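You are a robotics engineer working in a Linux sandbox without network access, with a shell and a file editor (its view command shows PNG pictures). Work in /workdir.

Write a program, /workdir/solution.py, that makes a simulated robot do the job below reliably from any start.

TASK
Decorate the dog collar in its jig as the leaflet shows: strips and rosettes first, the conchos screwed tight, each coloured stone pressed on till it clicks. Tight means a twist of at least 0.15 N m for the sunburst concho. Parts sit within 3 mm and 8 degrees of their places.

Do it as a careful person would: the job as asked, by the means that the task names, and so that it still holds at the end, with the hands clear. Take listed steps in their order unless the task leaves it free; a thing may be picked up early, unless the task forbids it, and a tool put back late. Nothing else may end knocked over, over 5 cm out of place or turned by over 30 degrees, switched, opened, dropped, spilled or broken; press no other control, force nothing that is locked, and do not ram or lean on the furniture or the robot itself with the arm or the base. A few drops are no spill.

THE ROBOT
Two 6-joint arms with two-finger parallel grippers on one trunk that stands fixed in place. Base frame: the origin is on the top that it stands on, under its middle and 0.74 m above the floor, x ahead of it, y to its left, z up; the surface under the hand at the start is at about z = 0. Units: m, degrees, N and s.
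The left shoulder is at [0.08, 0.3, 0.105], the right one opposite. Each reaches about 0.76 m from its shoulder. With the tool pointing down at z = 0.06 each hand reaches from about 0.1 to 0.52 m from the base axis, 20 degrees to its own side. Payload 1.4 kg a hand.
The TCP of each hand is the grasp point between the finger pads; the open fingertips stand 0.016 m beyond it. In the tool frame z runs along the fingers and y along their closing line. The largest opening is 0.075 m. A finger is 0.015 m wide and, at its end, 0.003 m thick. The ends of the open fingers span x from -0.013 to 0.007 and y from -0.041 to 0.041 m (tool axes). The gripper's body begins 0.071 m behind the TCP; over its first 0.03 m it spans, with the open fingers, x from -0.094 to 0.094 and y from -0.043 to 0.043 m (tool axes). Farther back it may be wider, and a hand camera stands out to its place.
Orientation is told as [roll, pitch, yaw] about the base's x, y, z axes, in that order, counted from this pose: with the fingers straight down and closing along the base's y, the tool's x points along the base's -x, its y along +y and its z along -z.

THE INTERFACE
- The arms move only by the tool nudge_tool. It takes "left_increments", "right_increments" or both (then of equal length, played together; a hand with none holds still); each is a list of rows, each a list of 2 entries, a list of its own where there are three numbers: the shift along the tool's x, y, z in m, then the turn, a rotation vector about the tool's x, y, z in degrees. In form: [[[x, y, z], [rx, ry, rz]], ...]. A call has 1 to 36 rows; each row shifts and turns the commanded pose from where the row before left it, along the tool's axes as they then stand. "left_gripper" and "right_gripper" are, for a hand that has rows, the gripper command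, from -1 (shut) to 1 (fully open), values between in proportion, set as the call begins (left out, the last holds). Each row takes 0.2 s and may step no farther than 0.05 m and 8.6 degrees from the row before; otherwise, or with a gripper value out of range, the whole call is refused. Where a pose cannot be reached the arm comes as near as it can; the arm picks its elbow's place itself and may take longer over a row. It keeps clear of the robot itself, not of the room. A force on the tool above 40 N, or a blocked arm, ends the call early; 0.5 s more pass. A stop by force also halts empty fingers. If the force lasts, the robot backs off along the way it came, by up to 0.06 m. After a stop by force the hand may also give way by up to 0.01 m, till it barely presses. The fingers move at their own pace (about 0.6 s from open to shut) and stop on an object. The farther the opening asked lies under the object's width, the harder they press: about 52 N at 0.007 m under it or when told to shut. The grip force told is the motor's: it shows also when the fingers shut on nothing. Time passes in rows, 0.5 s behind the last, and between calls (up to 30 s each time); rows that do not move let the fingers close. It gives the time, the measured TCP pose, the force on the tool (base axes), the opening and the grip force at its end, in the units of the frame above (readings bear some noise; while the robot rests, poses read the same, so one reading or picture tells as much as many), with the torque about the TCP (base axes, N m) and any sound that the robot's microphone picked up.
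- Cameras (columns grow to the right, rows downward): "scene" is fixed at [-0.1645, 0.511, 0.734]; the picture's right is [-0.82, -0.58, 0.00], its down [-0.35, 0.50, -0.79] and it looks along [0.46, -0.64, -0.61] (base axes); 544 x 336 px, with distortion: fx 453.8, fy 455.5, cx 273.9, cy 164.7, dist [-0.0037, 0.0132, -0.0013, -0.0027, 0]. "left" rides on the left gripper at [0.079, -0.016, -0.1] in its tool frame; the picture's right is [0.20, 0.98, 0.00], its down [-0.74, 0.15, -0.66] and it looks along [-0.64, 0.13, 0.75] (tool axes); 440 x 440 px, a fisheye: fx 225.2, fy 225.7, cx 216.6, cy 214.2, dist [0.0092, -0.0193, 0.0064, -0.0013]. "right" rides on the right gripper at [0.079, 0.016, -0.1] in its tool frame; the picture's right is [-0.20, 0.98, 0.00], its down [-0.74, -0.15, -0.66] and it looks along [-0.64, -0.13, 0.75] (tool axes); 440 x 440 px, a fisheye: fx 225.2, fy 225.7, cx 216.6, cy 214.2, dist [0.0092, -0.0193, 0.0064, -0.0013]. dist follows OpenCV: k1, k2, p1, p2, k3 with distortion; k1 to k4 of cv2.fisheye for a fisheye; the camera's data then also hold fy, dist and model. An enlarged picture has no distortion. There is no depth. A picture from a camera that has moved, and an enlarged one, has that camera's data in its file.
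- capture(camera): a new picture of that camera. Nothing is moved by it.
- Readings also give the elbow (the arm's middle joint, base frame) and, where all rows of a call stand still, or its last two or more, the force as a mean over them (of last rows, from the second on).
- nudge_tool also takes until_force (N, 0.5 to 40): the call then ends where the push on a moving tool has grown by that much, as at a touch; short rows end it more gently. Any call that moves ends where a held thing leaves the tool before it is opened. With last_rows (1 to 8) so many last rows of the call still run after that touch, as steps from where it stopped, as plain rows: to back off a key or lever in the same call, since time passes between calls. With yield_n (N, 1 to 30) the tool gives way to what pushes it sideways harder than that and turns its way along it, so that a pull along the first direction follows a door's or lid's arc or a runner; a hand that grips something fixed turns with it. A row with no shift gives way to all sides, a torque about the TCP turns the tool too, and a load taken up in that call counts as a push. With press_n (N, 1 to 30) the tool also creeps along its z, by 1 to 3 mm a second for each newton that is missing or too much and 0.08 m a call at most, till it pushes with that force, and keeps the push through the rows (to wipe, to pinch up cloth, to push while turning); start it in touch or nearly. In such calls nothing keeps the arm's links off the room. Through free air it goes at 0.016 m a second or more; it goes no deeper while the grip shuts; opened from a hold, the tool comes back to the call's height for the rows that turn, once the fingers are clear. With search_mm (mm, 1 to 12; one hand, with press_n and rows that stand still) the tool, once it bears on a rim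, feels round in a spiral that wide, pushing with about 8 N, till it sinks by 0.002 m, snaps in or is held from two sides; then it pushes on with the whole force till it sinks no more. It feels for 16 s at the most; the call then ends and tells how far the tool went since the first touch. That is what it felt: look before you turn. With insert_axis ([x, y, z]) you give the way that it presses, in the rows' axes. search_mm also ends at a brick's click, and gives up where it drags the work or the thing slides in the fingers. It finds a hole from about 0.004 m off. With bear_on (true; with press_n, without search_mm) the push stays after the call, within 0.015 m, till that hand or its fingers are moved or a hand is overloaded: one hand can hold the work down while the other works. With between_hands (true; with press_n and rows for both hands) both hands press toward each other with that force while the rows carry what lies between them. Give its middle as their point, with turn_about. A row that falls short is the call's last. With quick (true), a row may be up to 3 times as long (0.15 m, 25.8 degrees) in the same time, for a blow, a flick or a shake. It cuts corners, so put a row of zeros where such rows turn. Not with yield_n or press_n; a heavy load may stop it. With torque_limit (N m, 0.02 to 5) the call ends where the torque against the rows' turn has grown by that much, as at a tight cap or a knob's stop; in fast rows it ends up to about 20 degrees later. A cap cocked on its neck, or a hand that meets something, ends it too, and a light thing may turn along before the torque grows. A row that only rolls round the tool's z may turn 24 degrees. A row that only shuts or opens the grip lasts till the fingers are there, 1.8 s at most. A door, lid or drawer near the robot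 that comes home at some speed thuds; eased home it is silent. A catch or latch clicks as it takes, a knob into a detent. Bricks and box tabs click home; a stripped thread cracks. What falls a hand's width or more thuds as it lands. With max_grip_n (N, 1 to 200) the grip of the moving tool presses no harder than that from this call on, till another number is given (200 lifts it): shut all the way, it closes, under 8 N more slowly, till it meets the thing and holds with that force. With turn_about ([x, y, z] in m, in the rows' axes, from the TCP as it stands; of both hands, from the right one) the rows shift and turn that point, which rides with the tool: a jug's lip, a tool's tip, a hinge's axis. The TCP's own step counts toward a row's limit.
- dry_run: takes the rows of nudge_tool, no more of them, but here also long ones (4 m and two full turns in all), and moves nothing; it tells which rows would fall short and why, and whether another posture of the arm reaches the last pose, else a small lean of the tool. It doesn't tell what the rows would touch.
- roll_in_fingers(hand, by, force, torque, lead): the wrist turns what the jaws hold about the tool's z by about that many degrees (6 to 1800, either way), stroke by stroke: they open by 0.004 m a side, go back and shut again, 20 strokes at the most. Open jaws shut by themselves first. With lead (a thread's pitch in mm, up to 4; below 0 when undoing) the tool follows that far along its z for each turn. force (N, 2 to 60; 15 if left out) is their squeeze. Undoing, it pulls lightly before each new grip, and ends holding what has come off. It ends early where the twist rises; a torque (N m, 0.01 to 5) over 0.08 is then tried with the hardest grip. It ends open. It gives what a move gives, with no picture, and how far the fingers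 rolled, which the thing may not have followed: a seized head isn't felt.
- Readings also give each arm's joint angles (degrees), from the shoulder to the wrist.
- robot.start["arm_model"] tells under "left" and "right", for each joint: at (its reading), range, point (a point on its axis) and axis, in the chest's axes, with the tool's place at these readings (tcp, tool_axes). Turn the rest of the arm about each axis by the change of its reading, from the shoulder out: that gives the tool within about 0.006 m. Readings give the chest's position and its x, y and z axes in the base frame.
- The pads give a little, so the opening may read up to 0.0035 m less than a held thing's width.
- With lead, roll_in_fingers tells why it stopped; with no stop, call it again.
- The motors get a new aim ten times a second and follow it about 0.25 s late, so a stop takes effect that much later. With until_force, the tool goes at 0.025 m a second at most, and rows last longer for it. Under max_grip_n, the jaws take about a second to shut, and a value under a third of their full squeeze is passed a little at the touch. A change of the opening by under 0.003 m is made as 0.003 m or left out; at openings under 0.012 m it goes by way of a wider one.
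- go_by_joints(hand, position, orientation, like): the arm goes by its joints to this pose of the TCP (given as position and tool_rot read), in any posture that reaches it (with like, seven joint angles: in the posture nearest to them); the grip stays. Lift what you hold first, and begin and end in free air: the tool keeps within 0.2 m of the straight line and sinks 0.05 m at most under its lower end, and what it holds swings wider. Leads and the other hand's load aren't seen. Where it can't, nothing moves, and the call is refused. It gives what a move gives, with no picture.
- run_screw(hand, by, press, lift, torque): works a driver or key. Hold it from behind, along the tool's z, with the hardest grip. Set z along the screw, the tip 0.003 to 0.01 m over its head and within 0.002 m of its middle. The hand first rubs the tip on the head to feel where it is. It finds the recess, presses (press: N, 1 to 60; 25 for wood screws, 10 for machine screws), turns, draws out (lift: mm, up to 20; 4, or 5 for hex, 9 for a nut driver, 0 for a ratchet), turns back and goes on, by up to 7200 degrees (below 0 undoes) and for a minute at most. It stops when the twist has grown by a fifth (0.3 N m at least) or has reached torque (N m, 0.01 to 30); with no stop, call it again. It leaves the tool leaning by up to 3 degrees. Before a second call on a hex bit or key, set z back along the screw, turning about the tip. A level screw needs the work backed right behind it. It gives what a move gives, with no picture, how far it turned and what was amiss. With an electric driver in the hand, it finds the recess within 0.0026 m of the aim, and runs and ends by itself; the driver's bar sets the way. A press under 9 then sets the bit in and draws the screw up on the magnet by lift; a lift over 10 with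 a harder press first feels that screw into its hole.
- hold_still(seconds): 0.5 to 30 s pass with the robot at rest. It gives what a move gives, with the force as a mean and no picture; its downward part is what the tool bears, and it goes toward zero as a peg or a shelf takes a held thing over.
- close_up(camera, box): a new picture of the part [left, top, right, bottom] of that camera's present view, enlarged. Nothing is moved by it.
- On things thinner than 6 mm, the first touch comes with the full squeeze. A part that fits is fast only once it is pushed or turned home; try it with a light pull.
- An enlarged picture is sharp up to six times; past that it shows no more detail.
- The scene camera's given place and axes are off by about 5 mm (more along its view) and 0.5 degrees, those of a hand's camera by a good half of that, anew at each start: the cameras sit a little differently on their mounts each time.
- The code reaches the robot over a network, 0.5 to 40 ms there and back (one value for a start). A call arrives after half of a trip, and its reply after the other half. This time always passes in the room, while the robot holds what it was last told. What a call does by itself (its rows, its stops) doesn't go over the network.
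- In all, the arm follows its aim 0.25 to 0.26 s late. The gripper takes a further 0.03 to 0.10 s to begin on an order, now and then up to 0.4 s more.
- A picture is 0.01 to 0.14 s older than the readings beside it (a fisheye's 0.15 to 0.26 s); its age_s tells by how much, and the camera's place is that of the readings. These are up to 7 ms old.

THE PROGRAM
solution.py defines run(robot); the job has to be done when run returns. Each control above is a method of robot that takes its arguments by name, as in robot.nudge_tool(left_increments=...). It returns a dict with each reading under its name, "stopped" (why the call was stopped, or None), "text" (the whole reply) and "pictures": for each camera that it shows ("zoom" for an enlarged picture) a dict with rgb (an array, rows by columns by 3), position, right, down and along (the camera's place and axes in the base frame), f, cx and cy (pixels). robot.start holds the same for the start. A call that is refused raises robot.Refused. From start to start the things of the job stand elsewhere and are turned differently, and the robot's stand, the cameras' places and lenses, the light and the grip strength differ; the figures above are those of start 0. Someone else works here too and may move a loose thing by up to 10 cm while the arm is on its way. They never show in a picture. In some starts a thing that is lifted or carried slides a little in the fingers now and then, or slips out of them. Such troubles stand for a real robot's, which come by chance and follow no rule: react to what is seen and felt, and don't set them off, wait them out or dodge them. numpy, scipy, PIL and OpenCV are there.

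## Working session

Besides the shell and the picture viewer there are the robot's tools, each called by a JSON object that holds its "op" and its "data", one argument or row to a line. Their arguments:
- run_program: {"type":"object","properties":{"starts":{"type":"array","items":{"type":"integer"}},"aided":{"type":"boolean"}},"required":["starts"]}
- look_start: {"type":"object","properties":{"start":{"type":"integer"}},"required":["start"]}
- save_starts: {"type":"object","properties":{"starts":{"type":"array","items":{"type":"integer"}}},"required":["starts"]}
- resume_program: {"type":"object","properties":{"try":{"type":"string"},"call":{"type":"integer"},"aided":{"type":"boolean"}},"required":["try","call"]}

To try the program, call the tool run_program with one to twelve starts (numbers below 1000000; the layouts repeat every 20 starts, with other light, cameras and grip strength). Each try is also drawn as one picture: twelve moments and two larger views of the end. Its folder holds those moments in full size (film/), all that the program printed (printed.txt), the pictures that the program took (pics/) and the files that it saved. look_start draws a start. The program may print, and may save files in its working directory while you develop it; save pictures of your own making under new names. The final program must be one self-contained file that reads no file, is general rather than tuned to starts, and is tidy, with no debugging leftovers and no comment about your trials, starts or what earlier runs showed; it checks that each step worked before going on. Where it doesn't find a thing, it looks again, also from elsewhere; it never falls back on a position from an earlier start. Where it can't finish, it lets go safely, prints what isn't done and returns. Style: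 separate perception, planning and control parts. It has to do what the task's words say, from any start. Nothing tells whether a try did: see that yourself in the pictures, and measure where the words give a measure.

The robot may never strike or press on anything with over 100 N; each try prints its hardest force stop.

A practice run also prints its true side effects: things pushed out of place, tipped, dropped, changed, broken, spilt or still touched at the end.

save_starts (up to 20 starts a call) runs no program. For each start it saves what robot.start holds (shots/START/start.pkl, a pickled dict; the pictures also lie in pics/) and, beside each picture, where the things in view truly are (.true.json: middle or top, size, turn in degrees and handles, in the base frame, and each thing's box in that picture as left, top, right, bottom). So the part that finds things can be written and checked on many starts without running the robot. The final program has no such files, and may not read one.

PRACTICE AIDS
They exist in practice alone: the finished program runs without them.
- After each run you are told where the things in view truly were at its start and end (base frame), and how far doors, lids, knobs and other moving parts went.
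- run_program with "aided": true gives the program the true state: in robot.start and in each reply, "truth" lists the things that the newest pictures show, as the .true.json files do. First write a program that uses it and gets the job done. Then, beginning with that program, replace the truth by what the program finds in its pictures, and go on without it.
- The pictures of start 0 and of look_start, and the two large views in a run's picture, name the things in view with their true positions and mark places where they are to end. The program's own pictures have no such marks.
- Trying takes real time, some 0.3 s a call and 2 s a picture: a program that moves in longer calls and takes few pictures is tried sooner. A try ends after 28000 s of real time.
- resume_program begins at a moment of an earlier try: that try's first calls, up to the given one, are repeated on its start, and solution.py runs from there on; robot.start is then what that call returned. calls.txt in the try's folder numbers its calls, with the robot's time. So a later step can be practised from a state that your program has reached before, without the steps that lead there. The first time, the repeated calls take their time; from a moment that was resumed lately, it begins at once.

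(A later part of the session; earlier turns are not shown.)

```bash
cd /workdir && cat src/d_parts.py
```

```text
# --------------------------------------------------------------------------------------
# Finding the parts
# --------------------------------------------------------------------------------------

@dataclass(eq=False)
class Part:
    """A part and its pose; misses counts the grasps at it that failed."""

    shape: object
    frame: np.ndarray
    misses: list = field(default_factory=list)

    @property
    def middle(self):
        return apply(self.frame, self.shape.HEIGHT / 2 * UP)

    @property
    def tilt(self):
        return angle_between(self.frame[:3, 2], UP)

    @property
    def solid(self):
        return self.shape.solid.moved(self.frame)

    @property
    def close_up(self):
        """The ball that an enlarged picture of the part has to show."""
        return self.middle, self.shape.SPAN + 12 * MM


def name_colours(features, names):
    """For each pixel's features, the index of the nearest of these colours of the palette."""
    palette = colour_features([PALETTE[name] for name in names])
    return np.linalg.norm((features[..., None, :] - palette) * [0.45, 1, 0.6], axis=-1).argmin(-1)


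class TopView:
    """The wide picture of a look laid flat on the table, with each cell's colour named."""

    SPACING, LEVEL, RANGE = 2 * MM, 12 * MM, 0.34
    GRID = level_grid((-0.15, 0.32), (-0.45, 0.37), SPACING, LEVEL)
    GROUND = colour_features(Bench.paint(GRID))
    # For each kind of part: its colours, half the width and length of the patch that they
    # fill, and the least score of such a patch.
    PATCHES = {"strip": (["black"], 10 * MM, 40 * MM, 0.45),
               "rosette": (["red", "teal"], 15 * MM, 15 * MM, 0.55),
               "concho": (["silver", "white"], 11 * MM, 11 * MM, 0.5),
               "stone": (["red", "blue", "white", "silver", "brass"], 6 * MM, 6 * MM, 0.3)}

    def __init__(self, look, nearest_x):
        self.look, picture = look, look.pictures[0]
        self.shown = self.shows(self.GRID)
        view = colour_features(picture.sample(picture.project(look.local(self.GRID))))
        view -= np.median((view - self.GROUND)[self.shown], axis=0)
        self.colours = np.array(list(PALETTE))[name_colours(view, PALETTE)]
        pale = np.isin(self.colours, ["white", "silver"]) & self.shown
        gaudy = np.isin(self.colours, ["red", "blue", "teal"])
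        self.free = (self.shown & (self.GRID[..., 0] > nearest_x) & (gaudy | ~self.fittings())
                     & ~(pale & self.sheets(pale))
                     & (gaudy | (self.colours == "black") | self.stands_out(view)))

    def shows(self, points):
        look, picture = self.look, self.look.pictures[0]
        shown = (picture.shows(picture.project(look.local(points)))
                 & (np.linalg.norm(points - look.eye, axis=-1) < self.RANGE))
        shown[shown] = ~look.hidden(points[shown], 3 * MM)
        return shown

    def fittings(self):
        """The cells that show the jig's rim, the buckle, a pin or a post."""
        strap = (Bench.TROUGH[0], (-0.24, Bench.BUCKLE[1][0]))
        fixed = within(self.GRID, Bench.JIG, 4 * MM) & ~within(self.GRID, strap, -3 * MM)
        for y in Collar.PINS + Collar.POSTS:
            ray = np.array([0, y, 0.019]) - self.look.eye
            cell = self.look.eye + ray * (self.LEVEL - self.look.eye[2]) / ray[2]
            fixed |= np.linalg.norm(self.GRID - cell, axis=-1) < 7 * MM
        return fixed

    def sheets(self, pale):
        """The pale areas that are too wide for a part: the leaflet, or a glare."""
        share = cv2.blur((pale | ~self.shown).astype(np.float32), (19, 19))
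        return cv2.dilate(((share > 0.8) & pale).astype(np.uint8), np.ones((25, 25))) > 0

    def stands_out(self, view):
        """The cells that differ from the ground about them more than shade and glare do."""
        excess = np.clip(128 + 40 * (view - self.GROUND), 0, 255).astype(np.uint8)
        nearest = distance_transform_edt(~self.shown, return_distances=False, return_indices=True)
        ground = cv2.medianBlur(excess[tuple(nearest)], 25)
        return np.linalg.norm((excess / 40 - ground / 40) * [0.7, 1, 0.7], axis=-1) > 0.3

    def cover(self, part):
        """Leaves out the cells that show a known part."""
        near = np.linalg.norm(self.GRID - part.middle, axis=-1) < part.shape.SPAN + 0.04
        self.free[near] &= ~part.solid.hides(self.look.eye, 2 * self.GRID[near] - self.look.eye,
                                             2 * MM)

    def blobs(self):
        """The patches that could be parts, the largest kind first: kind, place and yaw."""
        def mean(mask, kernel):
            return cv2.filter2D(mask.astype(np.float32), -1, kernel / np.float32(kernel.sum()),
                                borderType=cv2.BORDER_CONSTANT)

        def from_line(offsets, half, yaw):
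            offsets = np.abs(offsets @ rotation(yaw * UP))
            return np.hypot(offsets[..., 0], np.maximum(offsets[..., 1] - half, 0))

        found = []
        for kind, (colours, width, length, least) in self.PATCHES.items():
            coloured = np.isin(self.colours, colours) & self.free
            span = (-length - 14 * MM, length + 15 * MM)
            cells, scores = level_grid(span, span, self.SPACING, 0), []
            yaws = np.arange(-90, 90, 10) * DEG if length > width else [0.0]
            for yaw in yaws:
                outside = from_line(cells, length - width, yaw) - width
                inside, around = outside < 0.1 * MM, np.abs(outside - 8.5 * MM) < 2 * MM
                clutter = mean(coloured, around) / np.maximum(mean(self.shown, around), 0.1)
                scores.append((mean(coloured, inside) - 1.5 * clutter)
                              * (mean(self.shown, inside) > 0.9))
            score, best = np.max(scores, axis=0), np.argmax(scores, axis=0)
            while score.max() > least:
                at = np.unravel_index(score.argmax(), score.shape)
                place, yaw = self.GRID[at], yaws[best[at]]
                for _ in range(3):
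                    patch = from_line(self.GRID - place, length - width, yaw) < width + 6 * MM
                    place = self.GRID[patch & coloured].mean(0)
                found.append((kind, place, yaw))
                score[from_line(self.GRID - place, 2 * (length - width), yaw) < 2.4 * width] = 0
                score[at] = 0
                self.free &= ~patch
        return found


def colour_at(look, points, names):
    """Which of the named colours the sharpest picture shows at these points; the last if none."""
    picture = look.pictures[-1]
    features = colour_features(picture.sample(picture.project(look.local(points))))
    seen = np.array(list(PALETTE))[name_colours(features, PALETTE)]
    best = max(names[:-1], key=lambda name: (seen == name).sum())
    return best if (seen == best).mean() > 0.15 else names[-1]


def face_fits(look, part):
    """Whether the part turns a face to the camera that bears it out: a stone's by its colour."""
    rise = unit(apply(inverse(part.frame), look.eye))[2]
    if part.shape.name != "stone":
        return abs(rise) > 0.25
    if rise < -0.4:
        base = apply(part.frame, circle(5 * MM, 0.0, 24))
        return colour_at(look, base, ("red", "blue", "white", "silver", "brass")) == "brass"
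    dome = apply(part.frame, circle(3 * MM, 11.5 * MM, 24))
    return rise < 0.2 or colour_at(look, dome, Stone.COLOURS) == part.shape.colour


def fit_part(look, part, covariance, reaches):
    """The part as the look shows it, sought from its given pose, and the fit."""
    into = inverse(part.frame)
    fit = fit_edges([look], lambda eye: part.shape.edges(apply(into, eye)).moved(part.frame),
                    part.middle, covariance, np.array(reaches) * MM)
    return Part(part.shape, fit.motion @ part.frame), fit


def best_fit(look, parts, covariance, reaches):
    """The best of the fits from these poses, and from the turns that their patterns ask for."""
    starts = [Part(part.shape, part.frame @ pose(axes=rotation(share * part.shape.period * UP)))
              for part in parts
              for share in ((0, -1 / 3, 1 / 3) if 0 < part.shape.period < np.pi else (0,))]
    return max((fit_part(look, start, covariance, reaches) for start in starts),
               key=lambda found: found[1].score * (1.0 if face_fits(look, found[0]) else 0.5))


def identify(look, kind, place, yaw):
    """The part of that kind near the place, however it lies; None if there is none."""
    disc = place + np.vstack([circle(radius * MM, 0, 3 * radius) for radius in range(1, 8)])
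    shape = {"strip": Strip, "concho": Concho,
             "rosette": lambda: Rosette(colour_at(look, disc, ("red", "teal"))),
             "stone": lambda: Stone(colour_at(look, disc, Stone.COLOURS))}[kind]()

    def starts(tilts, shifts):
        turns = [rotation(tilt * DEG * axis) @ rotation(yaw * UP)
                 for tilt, count in tilts for axis in circle(1.0, 0.0, count)]
        return [Part(shape, pose(place + shift, turn) @ pose(-shape.HEIGHT / 2 * UP))
                for turn, shift in product(turns, shifts)]

    if kind == "strip":
        shifts = np.outer([0, -5, 5, -11, 11, -17, 17], rotation(yaw * UP)[:, 1]) * MM
        rounds = [starts([(0, 1)], shifts[:3]), starts([(0, 1), (10, 4)], shifts)]
    else:
        tilts = {"stone": [(35, 6), (90, 10), (145, 6), (180, 1)], "rosette": [(20, 4)],
                 "concho": [(30, 6), (90, 8), (150, 4), (180, 1)]}[kind]
        rounds = [starts([(0, 1)], [np.zeros(3)]),
                  starts([(0, 1)], circle(3 * MM, 0, 4)) + starts(tilts, [np.zeros(3)])]
    doubt, best = spread(4 * MM, [8 * DEG, 8 * DEG, 12 * DEG]), []
    for parts in rounds:
        part, fit = best_fit(look, best + parts, doubt, (5, 3.5, 2.5, 1.5, 1, 0.6, 0.4))
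        best = [part]
        if fit.support > 0.78 and face_fits(look, part):
            break
    identify.fit = fit
    return part if fit.score > 0.42 and face_fits(look, part) else None


def find_held(look, held):
    """The part in the fingers anew; the look and the part's pose are in the tool's frame."""
    firm = spread([1.5 * MM, 1 * MM, 0.15 * MM], [1 * DEG, 3 * DEG, 3 * DEG])
    found, fit = best_fit(look, [held], firm, (3, 2, 1, 0.5, 0.3, 0.2))
    change = twist_of(found.frame @ inverse(held.frame), held.middle)
    find_held.info = ["firm", fit.support, change]
    if fit.support < 0.55 or np.linalg.norm(change[:3]) > 1.5 * MM:
        slid = [Part(held.shape, motion(np.array([x, 0, z, 0, turn, 0]), held.middle) @ held.frame)
                for x, z, turn in product((0, -4 * MM, 4 * MM), (0, 3 * MM), (0, -0.3, 0.3))]
        loose = spread([3 * MM, 0.7 * MM, 2 * MM], [1 * DEG, 10 * DEG, 3 * DEG])
        found, fit = best_fit(look, slid, loose, (4, 2.5, 1.5, 1, 0.5, 0.3, 0.2))
        find_held.info += ["slid", fit.support, twist_of(found.frame @ inverse(held.frame), held.middle)]
    return found if fit.support > 0.4 else None


class Scene:
    """What is known to lie where: the loose parts, the collar and its filled seats."""

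    TABLE = Hull.box((-1, 1), (-1, 1), 0.0)

    def __init__(self, nearest_x):
        self.nearest_x = nearest_x
        self.bench, self.collar = Bench(), Collar()
        self.collar_pose = np.eye(4)
        self.loose, self.filled = [], []

    def seated(self, seat):
        turn = rotation(seat.shape.YAW * UP)
        return Part(seat.shape, self.collar_pose @ pose([0, seat.y, seat.height], turn))

    def is_on(self, part, seat):
        """Whether the part sits over the seat's pin, at whatever depth."""
        offset = inverse(self.seated(seat).frame) @ part.frame
        askew = part.shape.name == "strip" and abs(wrapped(yaw_of(offset), np.pi)) > 4 * DEG
        return (np.linalg.norm(offset[:2, 3]) < 2.2 * MM and part.tilt < 10 * DEG and not askew
                and part.frame[2, 3] < seat.entry - 0.5 * MM)

    def placed(self):
        return [self.seated(seat) for seat in self.filled]

    def floors(self):
        return [self.TABLE] + self.bench.floors

    def solids(self, without=None, pins=True):
        spikes = self.bench.spikes + [pin.solid.moved(self.collar_pose)
                                      for pin in self.collar.pins if pins]
        return self.floors() + spikes + [part.solid for part in self.loose + self.placed()
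                                         if part is not without]

    def on_collar(self, edges, eye):
        """Edges of the collar at their place on the bench, but for those that parts hide."""
        edges = edges.moved(self.collar_pose)
        for part in self.placed():
            edges = edges[~part.solid.hides(eye, edges.points, 0.2 * MM)]
        return edges

    def landmarks(self, eye):
        return self.bench.edges(eye) + self.on_collar(self.collar.pin_edges(eye), eye)

    def find_collar(self, look, y):
        """Notes how the collar, which is loose in the jig, lies about y."""
        stitches = self.collar.stitches[np.abs(self.collar.stitches.points[:, 1] - y) < 0.05]

        def attempt(start, reaches):
            self.collar_pose = start
            fit = fit_edges([look], lambda eye: self.on_collar(
                stitches + self.collar.pin_edges(eye), eye), np.array([0, y, Collar.TOP]),
                spread(1 * MM, 0.4 * DEG), np.array(reaches) * MM)
            return fit.support, fit.motion @ start

        known = self.collar_pose
        near, wide = attempt(known, (1, 0.6, 0.4, 0.3, 0.2)), attempt(np.eye(4), (3, 2, 1, 0.5, 0.3, 0.2))
        support, found = near if 1.1 * near[0] > wide[0] else wide
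        self.collar_pose = found if support > 0.3 else known
        return support

    def find_on(self, look, seat):
        """The part that the look shows on the seat's pin, or None."""
        part, doubt = self.seated(seat), spread([seat.shape.PLAY, seat.shape.PLAY, 2 * MM], 2 * DEG)
        starts = [Part(part.shape, shifted(part.frame, rise * UP)) for rise in (0, 3 * MM)]
        part, fit = best_fit(look, starts, doubt, (3, 2, 1, 0.5, 0.3, 0.2))
        self.find_on_fit = fit
        return part if fit.support > 0.5 and self.is_on(part, seat) else None

    def rest(self, look, part):
        """The part, moved along the line of sight onto the thing that it lies on."""
        shape = part.shape
        rise = np.hypot(shape.RADIUS * part.frame[2, 0], shape.SPAN * part.frame[2, 1])
        flat = part.tilt < np.pi / 2 and rise < 1.5 * MM
        if flat:
            upright = rotation_vector(turn_onto(part.frame[:3, 2], UP))
            part = Part(shape, motion(np.r_[0, 0, 0, upright], part.middle) @ part.frame)
        corners = part.solid.corners
        core = np.vstack([part.middle + 0.7 * (corners - part.middle), part.middle])
        lowest = corners[corners[:, 2].argmin()]
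        length = np.linspace(-1, 1, 21) * (shape.SPAN - shape.RADIUS)
        feet = apply(part.frame, np.outer(length, [0, 1, 0])) if flat else lowest[None]
        ray = (part.middle - look.eye) / (part.middle - look.eye)[2]

        def misfit(solid):
            shift = ray * (solid.top - lowest[2])
            afloat = max(0.0, solid.distance(feet + shift).min())
            sunk = max(0.0, *(-floor.distance(core + shift).min() for floor in self.floors()))
            return 2 * afloat + 2 * sunk + 0.3 * abs(shift[2])

        under = min(self.solids(), key=misfit)
        if misfit(under) > 4 * MM:
            return part
        part = Part(shape, shifted(part.frame, ray * (under.top - lowest[2])))
        tilt = 0.2 * DEG if flat else 2 * DEG
        doubt = spread([1.5 * MM, 1.5 * MM, 0.05 * MM], [tilt, tilt, 3 * DEG])
        return fit_part(look, part, doubt, (1.5, 0.8, 0.5, 0.3, 0.2))[0]

    def discover(self, look, kind, place, yaw):
        """Notes the part that the look's last picture shows at the place, if there is one."""
        alike = {"stone": ["concho"], "concho": ["stone"]}.get(kind, [])
        for name in [kind] + alike:
            part = identify(look, name, place, yaw)
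            if part:
                self.loose = [other for other in self.loose if other.shape.name != name
                              or np.linalg.norm(other.middle - part.middle) > part.shape.RADIUS]
                self.loose.append(self.rest(look, part))
                return self.loose[-1]
        return None

    def refresh(self, look, part):
        """Finds a loose part anew in a look that enlarges it; forgets it if it is gone."""
        self.loose.remove(part)
        found, fit = fit_part(look, part, spread(3 * MM, 5 * DEG), (4, 2.5, 1.5, 1, 0.6, 0.4, 0.3))
        if fit.support > 0.7 and face_fits(look, found):
            found = self.rest(look, found)
        else:
            found = self.discover(look, part.shape.name, part.middle, yaw_of(part.frame))
            if found is None or found.shape.name != part.shape.name:
                return False
            self.loose.remove(found)
        part.shape, part.frame = found.shape, found.frame
        self.loose.append(part)
        return True

    def update(self, look, enlarge, sure=None):
        """Takes in a wide picture; enlarge(point, radius) adds a closer one to the look."""
        view = TopView(look, self.nearest_x)
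        for part in self.placed():
            view.cover(part)
        blobs = view.blobs()
        beyond = np.array([2 * place - look.eye for _, place, _ in blobs]).reshape(-1, 3)
        for part in [part for part in self.loose if part is not sure]:
            missing = not part.solid.hides(look.eye, beyond, 1 * MM).any()
            if part in self.loose and missing and view.shows(part.solid.corners).all():
                self.refresh(enlarge(*part.close_up), part)
        for (kind, place, yaw), far in zip(blobs, beyond):
            if not any(part.solid.hides(look.eye, far[None], 3 * MM)[0] for part in self.loose):
                self.discover(enlarge(place, 0.065 if kind == "strip" else 0.03), kind, place, yaw)
```

```bash
cd /workdir && cat src/c_picture.py; cat dev/trace.py; cat dev/common.py
```

```text
# ======================================================================================
# Perception
# ======================================================================================

class Picture:
    """One picture and its lens. Points are given in the camera's frame."""

    def __init__(self, data):
        self.rgb = np.asarray(data["rgb"], np.float32)
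        self.focal = np.array([data["f"], data.get("fy") or data["f"]])
        self.centre = np.array([data["cx"], data["cy"]])
        self.size = np.array(self.rgb.shape[1::-1])
        self.fisheye = data.get("model") == "fisheye"
        self.distortion = data.get("dist")
        self.stated_pose = pose(data["position"],
                                np.array([data["right"], data["down"], data["along"]]).T)

    def bend(self, angles):
        k, square = self.distortion, angles ** 2
        return angles * (1 + square * (k[0] + square * (k[1] + square * (k[2] + square * k[3]))))

    def project(self, points):
        plane, depth = points[..., :2], points[..., 2:]
        if self.fisheye:
            radius = np.maximum(np.linalg.norm(plane, axis=-1, keepdims=True), 1e-12)
            return self.centre + self.focal * plane / radius * self.bend(
                np.minimum(np.arctan2(radius, depth), 1.4))
        plane = plane / np.maximum(depth, 1e-3)
        if self.distortion is not None:
            k1, k2, p1, p2, k3 = self.distortion
            square = np.minimum((plane ** 2).sum(-1, keepdims=True), 1.0)
            plane = (plane * (1 + square * (k1 + square * (k2 + square * k3)))
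                     + 2 * plane * (plane @ [[p2], [p1]]) + square * [p2, p1])
        return self.centre + self.focal * plane

    def rays(self, pixels):
        plane = (np.asarray(pixels, float) - self.centre) / self.focal
        if not self.fisheye:
            return unit(np.concatenate([plane, np.ones_like(plane[..., :1])], -1))
        bent = np.linalg.norm(plane, axis=-1, keepdims=True)
        angles = 2 * bent - self.bend(bent)
        return np.concatenate([unit(plane) * np.sin(angles), np.cos(angles)], -1)

    def shows(self, pixels, border=3.0):
        inside = ((pixels > border) & (pixels < self.size - 1 - border)).all(-1)
        if self.fisheye:
            inside &= np.linalg.norm((pixels - self.centre) / self.focal, axis=-1) < 1.0
        return inside

    def sample(self, pixels, image=None):
        pixels = np.asarray(pixels, np.float32)
        grid = pixels.reshape(len(pixels), -1, 2)
        values = cv2.remap(self.rgb if image is None else image, grid, None, cv2.INTER_LINEAR,
                           borderMode=cv2.BORDER_REPLICATE)
        return values.reshape(pixels.shape[:-1] + (-1,))

    def find_edges(self, pixels, normals, colours, reach):
        """Seeks along each normal for a fall of its colour: the offset and the steepness."""
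        step, rim = 0.5, 6
        offsets = step * np.arange(-np.ceil(reach / step) - rim, np.ceil(reach / step) + rim + 1)
        lines = pixels[:, None] + offsets[:, None] * normals[:, None]
        aside = normals[:, None, ::-1] * [1.2, -1.2]
        profile = sum(self.sample(lines + side * aside) for side in (-1, 0, 1)) / 3
        fall = -gaussian_filter1d((profile * colours[:, None]).sum(-1), max(1.6, reach / 5),
                                  axis=1, order=1)[:, rim - 1:1 - rim] / step
        offsets = offsets[rim:-rim]
        before, here, after = fall[:, :-2], fall[:, 1:-1], fall[:, 2:]
        peaks = np.where((here >= before) & (here > after), np.maximum(here, 0), 0)
        best = (np.sqrt(peaks) * np.exp(-0.5 * (offsets / reach) ** 2)).argmax(1)
        at = np.arange(len(best)), best
        curvature = np.minimum(before[at] - 2 * here[at] + after[at], -1e-6)
        fine = np.clip(0.5 * (before[at] - after[at]) / curvature, -1, 1)
        return offsets[best] + step * fine, peaks[at]


@dataclass
class Look:
    """Pictures from one place of a camera, the widest first, and what hides things there."""

    pictures: list
    camera: np.ndarray
    blockers: list = field(default_factory=list)

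    @property
    def eye(self):
        return self.camera[:3, 3]

    def local(self, points):
        return (points - self.eye) @ self.camera[:3, :3]

    def hidden(self, points, margin=0.5 * MM):
        """Whether a blocker, a solid with its pose in the camera's frame, hides each point."""
        local, hidden = self.local(points), np.zeros(len(points), bool)
        for solid, frame in self.blockers:
            into = inverse(frame)
            hidden |= solid.hides(into[:3, 3], apply(into, local), margin)
        return hidden

    def on_level(self, picture, pixels, height):
        """Where the rays through these pixels meet a level plane."""
        rays = picture.rays(pixels) @ self.camera[:3, :3].T
        return self.eye + rays * ((height - self.eye[2]) / np.minimum(rays[..., 2:], -1e-3))

    def measure(self, edges, reach, pivot):
        """Seeks each edge in the sharpest picture that shows it.

        Gives for each edge in view how its place in the picture changes with a twist about
        the pivot, how far off it was found (both in pixels), and the steepness there.
        """
        edges = edges[~self.hidden(edges.points, 0.5 * MM + 0.3 * reach)]
        rows = [np.empty((0, 9))]
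        for picture in sorted(self.pictures, key=lambda p: -p.focal[0]):
            shown = picture.shows(picture.project(self.local(edges.points)))
            if not shown.any():
                continue
            seen, edges = edges[shown], edges[~shown]
            pixels = picture.project(self.local(seen.points))
            slopes = np.stack([picture.project(self.local(seen.points + 1e-5 * axis)) - pixels
                               for axis in np.eye(3)], -1) / 1e-5
            normals = unit(np.einsum("nij,nj->ni", slopes, seen.along))[:, ::-1] * [1, -1]
            pulls = np.einsum("ni,nij->nj", normals, slopes)
            sides = np.where((pulls * seen.outward).sum(1, keepdims=True) < 0, -1, 1)
            span = max(1.5, reach * picture.focal[0] / np.linalg.norm(pivot - self.eye))
            offsets, steepness = picture.find_edges(pixels, normals * sides, seen.colour, span)
            pulls *= sides
            rows.append(np.c_[pulls, np.cross(seen.points - pivot, pulls), offsets,
                              steepness * max(1.0, span / 8), np.full(len(seen), span)])
        return np.vstack(rows)


@dataclass
class Fit:
    """A rigid motion that lays a shape on the pictures, and how well they bear it out."""

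    motion: np.ndarray
    information: np.ndarray
    in_view: int
    matched: int

    @property
    def support(self):
        return self.matched / max(self.in_view, 1)

    @property
    def score(self):
        """The support, with less credit to a shape of which little is in view."""
        return self.matched / (self.in_view + 20)


def fit_edges(looks, edges_from, pivot, covariance, reaches):
    """Moves a shape till its edges, as edges_from(eye) gives them, meet those in the looks.

    The covariance is that of the shape's twist about the pivot beforehand; the reaches
    tell, round by round, how far from its place an edge is sought.
    """
    prior, twist = np.linalg.inv(covariance), np.zeros(6)
    for reach in reaches:
        moved = motion(twist, pivot)
        rows = np.vstack([look.measure(edges_from(apply(inverse(moved), look.eye)).moved(moved),
                                       reach, apply(moved, pivot)) for look in looks])
        found = rows[rows[:, 7] > 1.5]
        slopes, offsets, noise = found[:, :6], found[:, 6], np.maximum(0.5, found[:, 8] / 4)
        trust = 0.3 * np.minimum(1.0, found[:, 7] / 6) / noise ** 2
        step = np.zeros(6)
        for softness in (4, 2, 1, 1, 1):
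            weights = trust / (1 + ((offsets - slopes @ step) / (softness * noise)) ** 2)
            information = slopes.T @ (slopes * weights[:, None])
            step = np.linalg.solve(information + prior,
                                   slopes.T @ (weights * offsets) - prior @ twist)
        twist = twist_of(motion(step, apply(moved, pivot)) @ moved, pivot)
    matched = (np.abs(offsets - slopes @ step) < 1.6 * noise) & (found[:, 7] > 3)
    return Fit(motion(twist, pivot), information, len(rows), int(matched.sum()))


# --------------------------------------------------------------------------------------
# Finding the bench, and the cameras on it
# --------------------------------------------------------------------------------------

def colour_features(rgb):
    """Brightness and two measures of hue, all of which only shift with the light."""
    logs = np.log(np.asarray(rgb, np.float32) + 12)
    return logs @ np.array([[0.3, 1.0, 1.5], [0.4, 0.0, -3.0], [0.3, -1.0, 1.5]], np.float32)


def find_bench(look):
    """The bench's pose in the look's frame, from a top view of the table, and its score."""
    spacing, picture = 4 * MM, look.pictures[0]
    table = level_grid((-0.1, 0.72), (-0.8, 0.8), spacing, 0.01)
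    pixels = picture.project(look.local(table))
    view = colour_features(picture.sample(pixels))
    shown = picture.shows(pixels)
    view[~shown] = np.median(view[shown], axis=0)
    best = (-1.0, np.eye(4))
    for yaw in np.arange(-30, 31, 2) * DEG:
        turned = pose(axes=rotation(yaw * UP))
        corners = apply(turned, rectangle((-0.05, 0.185), (-0.3, 0.275), 0))
        spans = np.c_[corners.min(0), corners.max(0)]
        patch = level_grid(spans[0], spans[1], spacing, 0)
        on_bench = apply(inverse(turned), patch)
        model = colour_features(Bench.paint(on_bench))
        inside = within(on_bench, ((-0.05, 0.185), (-0.3, 0.275))).astype(np.float32)
        model = (model - model[inside > 0].mean(0)) * inside[..., None]
        scores = cv2.matchTemplate(view, model, cv2.TM_CCOEFF_NORMED) / np.sqrt(inside.mean())
        at = np.unravel_index(scores.argmax(), scores.shape)
        if scores[at] > best[0]:
            best = (float(scores[at]), shifted(turned, (table[at] - patch[0, 0]) * [1, 1, 0]))
    return best[1], best[0]


def match_bench(look, pivot, covariance):
    """The motion of the bench, within the covariance, that best matches its colours."""
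    picture, random = look.pictures[0], np.random.default_rng(0)
    points = random.uniform([-0.06, -0.32, 0], [0.2, 0.29, 0], (3000, 3))
    points[:, 2] = Bench.height(points)
    points = points[picture.shows(picture.project(look.local(points)), 15)
                    & ~look.hidden(points, 8 * MM)
                    & (np.linalg.norm(points - look.eye, axis=1) < 0.45)][:500]
    if len(points) < 100:
        return np.eye(4)
    model = colour_features(Bench.paint(points))
    model = unit((model - model.mean(0)).ravel())
    prior, mean, scatter = np.linalg.inv(covariance), np.zeros(6), 1.5 * covariance
    for blur, count in ((5, 1500), (4, 700), (3, 500), (2, 400), (1.5, 300), (1.2, 300), (1, 300)):
        image = colour_features(cv2.GaussianBlur(picture.rgb, (0, 0), blur))
        twists = random.multivariate_normal(mean, scatter, count)
        turns = Rotation.from_rotvec(twists[:, 3:]).as_matrix().transpose(0, 2, 1)
        places = pivot + twists[:, None, :3] + (points - pivot) @ turns
        seen = picture.sample(picture.project(look.local(places)), image)
        scores = unit((seen - seen.mean(1, keepdims=True)).reshape(count, -1)) @ model
        scores -= 0.002 * np.einsum("ni,ij,nj->n", twists, prior, twists)
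        elite = twists[np.argsort(-scores)[:25]]
        mean, scatter = elite[:10].mean(0), 1.3 * np.cov(elite.T) + 0.002 * covariance
    return motion(mean, pivot)


class ArmModel:
    """Where the tool and its camera truly are for given joint readings, learnt from looks.

    The unknowns are an offset of each joint, a shift of the arm's foot, a turn of the
    tool and the sag of shoulder and elbow. What the newest look shows beyond them is
    kept as a correction.
    """

    DOUBT = np.r_[np.array([2, 1, 1, 4, 4, 4]) * DEG, 0.02, 0.03, 0.012, np.full(3, 0.3 * DEG),
                  np.full(2, 1.5 * DEG)]
    ROUGHNESS = spread(0.7 * MM, 0.15 * DEG)

    def __init__(self, chain, base, mount):
        self.chain, self.base, self.mount = chain, base, mount
        self.values, self.covariance = np.zeros(len(self.DOUBT)), np.diag(self.DOUBT ** 2)
        self.correction = np.eye(4)
        self.sightings = []

    def levers(self, joints):
        tool, _, points = self.chain.solve(joints)
        return np.linalg.norm(tool[:2, 3] - points[1:3, :2], axis=1) - 0.25

    def offsets(self, joints):
        return self.values[:6] + np.r_[0, self.values[12:] * self.levers(joints), 0, 0, 0]

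    def plain(self, joints):
        return (shifted(self.base, self.values[6:9])
                @ self.chain.forward(joints + self.offsets(joints))
                @ pose(axes=rotation(self.values[9:12])))

    def tool(self, joints):
        return self.correction @ self.plain(joints)

    def joints_for(self, tool, near=None):
        goal = (inverse(self.correction @ shifted(self.base, self.values[6:9])) @ tool
                @ pose(axes=rotation(-self.values[9:12])))
        true = self.chain.backward(goal, None if near is None else near + self.values[:6])
        return None if true is None else true - self.offsets(true - self.values[:6])

    def jacobian(self, joints):
        """How the tool's twist in the bench frame follows the joints."""
        return np.kron(np.eye(2), self.base[:3, :3]) @ self.chain.jacobian(joints + self.values[:6])

    def sensitivity(self, joints):
        by_joints = self.jacobian(joints)
        by_turn = np.vstack([np.zeros((3, 3)), self.plain(joints)[:3, :3]])
        return np.c_[by_joints, np.eye(6, 3), by_turn, by_joints[:, 1:3] * self.levers(joints)]

    def uncertainty(self, joints):
        slopes = self.sensitivity(joints)
        return slopes @ self.covariance @ slopes.T + self.ROUGHNESS

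    def learn(self, joints, camera, information):
        """Takes in where a look found the camera, with that finding's information."""
        weight = np.linalg.inv(np.linalg.inv(information + np.linalg.inv(spread(0.05, 0.2)))
                               + self.ROUGHNESS)
        self.sightings = [old for old in self.sightings[-80:]
                          if np.abs(old[0] - joints).max() > 4 * DEG] + [(joints, camera, weight)]
        for _ in range(3 if len(self.sightings) < 8 else 1):
            normal, pull = np.diag(self.DOUBT ** -2.0), -self.values / self.DOUBT ** 2
            for posture, seen, weight in self.sightings:
                slopes = self.sensitivity(posture)
                error = difference(seen @ inverse(self.mount), self.plain(posture))
                if len(self.sightings) > 6:
                    weight = weight / (1 + error @ weight @ error / 30)
                normal, pull = normal + slopes.T @ weight @ slopes, pull + slopes.T @ weight @ error
            self.covariance = np.linalg.inv(normal)
            self.values = self.values + self.covariance @ pull
        self.correction = camera @ inverse(self.mount) @ inverse(self.plain(joints))


def slide_bench(look, doubt):
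    """The shift of the bench along its length that best matches its colours."""
    picture = look.pictures[0]
    points = level_grid((-0.032, 0.168), (-0.42, 0.4), 4 * MM, 0.0).reshape(-1, 3)
    points[:, 2] = Bench.height(points * [1, 0, 0])
    pixels = picture.project(look.local(points))
    shown = picture.shows(pixels) & ~look.hidden(points, 4 * MM)
    if shown.sum() < 200:
        return np.eye(4)
    points, seen = points[shown], colour_features(picture.sample(pixels[shown]))
    seen = unit((seen - seen.mean(0)).ravel())

    def score(shift):
        model = colour_features(Bench.paint(points - [0, shift, 0]))
        return seen @ unit((model - model.mean(0)).ravel()) - 0.001 * (shift / doubt) ** 2

    return pose([0, max(np.arange(-4 * doubt, 4 * doubt, 2 * MM), key=score), 0])


def locate_camera(look, pivot, covariance, edges_from):
    """Corrects the look's camera pose by the bench's edges; None where they don't fit."""
    def attempt(camera, reaches):
        trial = Look(look.pictures, camera, look.blockers)
        fit = fit_edges([trial], edges_from, pivot, 4 * covariance, np.array(reaches) * MM)
        trial.camera = inverse(fit.motion) @ camera
        return fit, trial

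    doubt = np.sqrt(np.linalg.eigvalsh(covariance[:3, :3]).max())
    tries = [attempt(look.camera, (4, 2, 1, 0.5, 0.3))] if doubt < 3 * MM else []
    if not tries or tries[0][0].support < 0.6:
        wider = covariance + spread(3 * MM, 0.7 * DEG)
        for start in (np.eye(4), match_bench(look, pivot, wider)):
            _, trial = attempt(inverse(start) @ look.camera, (10, 7, 4, 2, 1))
            slide = slide_bench(trial, max(doubt, 4 * MM))
            tries.append(attempt(inverse(slide) @ trial.camera, (4, 2, 1, 0.5, 0.3)))
    fit, trial = max(tries, key=lambda tried: tried[0].matched)
    if fit.support < (0.45 if doubt < 3 * MM else 0.65) or fit.matched < 60:
        return None
    look.camera = trial.camera
    return fit


def fit_mount(views, opening, mount):
    """The camera's true pose on the hand, from views of the open fingers; None if they fail."""
    fit = fit_edges([Look(pictures, mount) for pictures in views],
                    lambda eye: Gripper.edges(opening, eye), Gripper.TIP * UP,
                    spread(3 * MM, 0.3 * DEG), np.array([7, 6, 4, 2.5, 1.5, 0.8, 0.4, 0.3]) * MM)
    fit_mount.fit = fit
    return inverse(fit.motion) @ mount if fit.support > 0.5 else None

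# ---- dev trace
import pickle as _pickle, time as _time, traceback as _tb
np.set_printoptions(suppress=True,linewidth=220,precision=1,floatmode='fixed')
_U=np.array([MM]*3+[DEG]*3); _LOG=open('verbose.txt','w'); _PK=open('looks.pkl','wb'); _S={'n':0,'t':0,'truth':None,'job':None}
def say(*a): print(_S['n'],*a,file=_LOG,flush=True)
class _Rec:
    def __init__(s,robot): s.robot=robot; s.Refused=robot.Refused; s.start=robot.start
    def __getattr__(s,n):
        def f(**k):
            r=getattr(s.robot,n)(**k); _S['n']+=1; _S['t']=r.get('time',_S['t'])
            if r.get('truth') is not None: _S['truth']=r['truth']
            if r.get('heard'): say('HEARD',r['heard'])
            if r.get('stopped'): say('STOPPED',r['stopped'],r['text'][:300])
            return r
        return f
def _wrap(owner,name,after):
    old=getattr(owner,name)
    def new(*a,**k):
        t=_time.time(); r=old(*a,**k); _S['dt']=_time.time()-t; after(r,*a,**k); return r
    setattr(owner,name,new)
def _d(T): return '%s %s'%(T[:3,3]/MM,np.round(Rotation.from_matrix(T[:3,:3]@TOOL_DOWN).as_euler('ZYX',degrees=True)).astype(int))
def _p(p): return p and '%s %s %s t%.0f'%(p.shape.colour,p.shape.name,p.frame[:3,3]/MM,p.tilt/DEG)
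def _save(tag,h,l):
    pics=[dict(p.__dict__,rgb=cv2.imencode('.jpg',p.rgb.astype(np.uint8),[1,96])[1]) for p in l.pictures]; sc=_S['job'].scene
    _pickle.dump(dict(n=_S['n'],tag=tag,h=h.name,q=h.joints,pics=pics,camera=l.camera,mount=h.model.mount,opening=h.opening,held=h.held and (h.held.shape.name,h.held.shape.colour,h.held.frame),truth=_S['truth'],collar=sc.collar_pose,filled=len(sc.filled)),_PK); _PK.flush()
_look=Hand.look
def _look2(h,*a):
    P=h.tool; l=_look(h,*a); say('  look',h.name[0],'FAIL' if not l.fit else '%s %.2f'%(difference(h.tool,P)/_U,l.fit.support)); _save('look',h,l); return l
Hand.look=_look2
_wrap(Hand,'enlarge',lambda l,h,*a:_save('enlarge',h,l))
def _state(tag): return lambda r,h,T,*a,**k: say(' ',tag,difference(h.tool,T)/_U,'F',np.array(h.reply[h.name+'_force']))
for _n in('settle','glide','swirl'): _wrap(Hand,_n,_state(_n))
_wrap(Hand,'travel',lambda r,h,*T,**k: say('  travel',h.name[0],len(T),_d(T[-1]),'err',difference(h.tool,T[-1])[:3]/MM))
_wrap(Hand,'shut',lambda r,h,f: say('  shut',f,h.opening,h.reply[h.name+'_gripper_force']))
_wrap(Planner,'grasp',lambda g,P,seat: say('GRASP',seat.shape.name,seat.y,g and (g.hand.name,_p(g.part),_d(g.tool),round(g.opening,4),round(float(P.last_cost),1)),'%.1fs'%_S['dt']))
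_wrap(Planner,'resting_place',lambda T,P,h,seat: say('REST',T is not None and _d(T),P.last_cost,'%.1fs'%_S['dt']))
_wrap(Scene,'discover',lambda p,s,l,kind,place,yaw: say('  discover',kind,place[:2]/MM,_p(p),'%.2f'%identify.fit.score))
_wrap(Scene,'refresh',lambda ok,s,l,p: say('  refresh',ok,_p(p)))
_wrap(Scene,'find_collar',lambda sup,s,l,y: say('  collar',twist_of(s.collar_pose,np.array([0,y,Collar.TOP]))/_U,'%.2f'%sup))
_wrap(Scene,'find_on',lambda p,s,l,seat: say('  on',seat.shape.name,p and twist_of(inverse(s.seated(seat).frame)@p.frame,np.zeros(3))/_U,'%.2f'%s.find_on_fit.support))
_wrap(Job,'check_held',lambda r,j,l: say('  held',*[x/_U if isinstance(x,np.ndarray) else round(x,2) if isinstance(x,float) else x for x in find_held.info],j.hand.held.frame[:3,3]/MM))
_wrap(Job,'sight',lambda r,j,seat: say('  PART at',(r[1]-[0,seat.y,0])/MM,'tilt %.1f'%(j.hand.carried.tilt/DEG)))
_wrap(Job,'survey',lambda r,j: say('SURVEY',len(j.scene.loose),'mount %.2f'%fit_mount.fit.support))
_wrap(Job,'fasten',lambda r,j,seat: say('DONE',seat,'t=%.0f'%_S['t']))
_TW=[]
_wrap(Hand,'follow',lambda r,h,T: _TW.append(round(100*h.twist)))
def _stroke(r,j,seat,height,snug): say('  stroke h=%.1f'%(height/MM),_TW,j.hand.opening); _TW.clear()
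_wrap(Job,'stroke',_stroke)
_init=Job.__init__
def _init2(j,robot): _S['job']=j; _init(j,robot)
Job.__init__=_init2
_print=print
_Trouble=Trouble.__init__
def _tr(s,*a): _Trouble(s,*a); say('TROUBLE',*a)
Trouble.__init__=_tr
_run=run
def run(robot):
    t=_time.time()
    try: _run(_Rec(robot))
    except Exception: print(_tb.format_exc()[-1200:]); say(_tb.format_exc())
    print('calls',_S['n'],'sim',_S['t'],'real %.0f'%(_time.time()-t))
import sys,pickle,time,glob
exec(''.join(open(f).read() for f in sorted(glob.glob('/workdir/src/[a-z]_*.py'))))
from scipy.optimize import least_squares
np.set_printoptions(suppress=True,linewidth=200,precision=2)
U=np.array([MM]*3+[DEG]*3)
def mkpic(d):
    p=Picture.__new__(Picture); p.__dict__.update(d); p.rgb=np.asarray(p.rgb,np.float32); return p
def mklook(k):
    return Look([mkpic(d) for d in k['look']['pictures']],k['look']['camera'],[(s,inverse(k['mount'])) for s in Gripper.fingers(k['opening'])+[Gripper.BODY]])
def notes(pattern,name='look'):
    out=[]
    for d in sorted(glob.glob('/workdir/runs/'+pattern)):
        try: log=pickle.load(open(d+'/log.pkl','rb'))
        except FileNotFoundError: continue
        for n,k,r in log:
            if n=='note' and k==name: r['dir']=d.split('/')[-1]; out.append(r)
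    return out
def show(look,i,edges=None,crop=None,size=None,gamma=0.8,label=None):
    p=look.pictures[i]; im=(255*(np.clip(p.rgb[:,:,::-1],0,255)/255)**gamma).astype(np.uint8); o=np.zeros(2)
    if crop is not None:
        c=p.project(look.local(crop[0])); r=crop[1]*p.focal[0]/np.linalg.norm(crop[0]-look.eye); o=np.round(c-r); n=int(2*r)
        im=cv2.warpAffine(im,np.array([[1,0,-o[0]],[0,1,-o[1]]]),(n,n))
    s=(size or im.shape[1])/im.shape[1]; im=cv2.resize(im,None,fx=s,fy=s,interpolation=cv2.INTER_CUBIC if s>1 else cv2.INTER_AREA)
    if size: im=cv2.resize(im,(size,size))
    if edges is not None:
        e=edges[~look.hidden(edges.points)]
        for u in p.project(look.local(e.points)):
            u=(u-o+.5)*s-.5
            if abs(u).max()<3000: cv2.circle(im,tuple(np.round(u*8).astype(int)),6,(0,255,0),-1,cv2.LINE_AA,3)
    if label: cv2.putText(im,label,(2,12),0,0.4,(0,255,255),1)
    return im
def sheet(ims,cols,name='/workdir/pics/m1.png'):
    ims=list(ims); ims+=[np.zeros_like(ims[0])]*(-len(ims)%cols)
    cv2.imwrite(name,np.vstack([np.hstack(ims[i:i+cols]) for i in range(0,len(ims),cols)]))
def measure_idx(look,edges,reach,pivot):
    """dev version: returns index, pulls, offsets, steepness"""
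    idx=np.arange(len(edges)); keep=~look.hidden(edges.points,0.7*MM); out=[]
    for picture in sorted(look.pictures,key=lambda p:-p.focal[0]):
        shown=keep&picture.shows(picture.project(look.local(edges.points))); keep&=~shown
        if not shown.any(): continue
        r=Look([picture],look.camera).measure(edges[shown],reach,pivot); out.append(np.c_[r,idx[shown]])
    return np.vstack(out) if out else np.zeros((0,10))
def bundle(items,make,v0,sd,reaches,names=None):
    """items: dict(look, frame, cov, pivot); make(v,item)->shape with edges(eye); frames get refined"""
    v=np.array(v0,float); sd=np.array(sd,float)
    for it in items: it['tw']=np.zeros(6)
    for reach in reaches:
        H=np.diag(sd**-2.); g=-(v-v0)/sd**2; keep=[]; allr=[]; cache={}
        def shapes(it):
            key=it.get('key')
            if key not in cache: cache[key]=[make(v,it)]+[make(v+1e-3*np.eye(len(v))[j],it) for j in range(len(v))]
            return cache[key]
        for it in items:
            l=it['look']; F=motion(it['tw'],it['pivot'])@it['frame']; eye=apply(inverse(F),l.eye); S=shapes(it); e=S[0].edges(eye); ew=e.moved(F)
            r=measure_idx(l,ew,reach*MM,it['pivot']); it['n']=len(r); r=r[r[:,7]>2.5]; i=r[:,9].astype(int); D=[]
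            for s in S[1:]:
                e2=s.edges(eye); D.append((((e2.points-e.points)@F[:3,:3].T)[i]*r[:,:3]).sum(1)/1e-3 if len(e2)==len(e) else np.zeros(len(i)))
            A=r[:,:6]; B=np.clip(np.array(D).T,-40,40); y=r[:,6]; nz=np.maximum(0.5,r[:,8]/4); Pi=np.linalg.inv(it['cov']); st=np.zeros(6)
            for soft in (3,2,1,1):
                w=np.minimum(1,r[:,7]/6)/nz**2/(1+((y-A@st)/(soft*nz))**2); Haa=A.T@(A*w[:,None])+Pi; ga=A.T@(w*y)-Pi@it['tw']; st=np.linalg.solve(Haa,ga)
            Hab=A.T@(B*w[:,None]); X=np.linalg.solve(Haa,Hab); H+=B.T@(B*w[:,None])-Hab.T@X; g+=B.T@(w*y)-Hab.T@st; keep.append((st,X)); allr.append(y-A@st)
            it['support']=(abs(y-A@st)<0.8).sum()/max(it['n'],1); it['res']=(i,y-A@st,e)
        dv=np.linalg.solve(H,g); v+=dv
        for it,(st,X) in zip(items,keep): it['tw']=it['tw']+st-X@dv
    for it in items: it['fitted']=motion(it['tw'],it['pivot'])@it['frame']
    print('median res',np.median(abs(np.concatenate(allr))).round(3),'support',np.array([it['support'] for it in items]))
    print(' '.join('%s=%.2f(%.2f)'%t for t in zip(names or range(len(v)),v,np.sqrt(np.diag(np.linalg.inv(H))))))
    make(v,items[0]); return v
```

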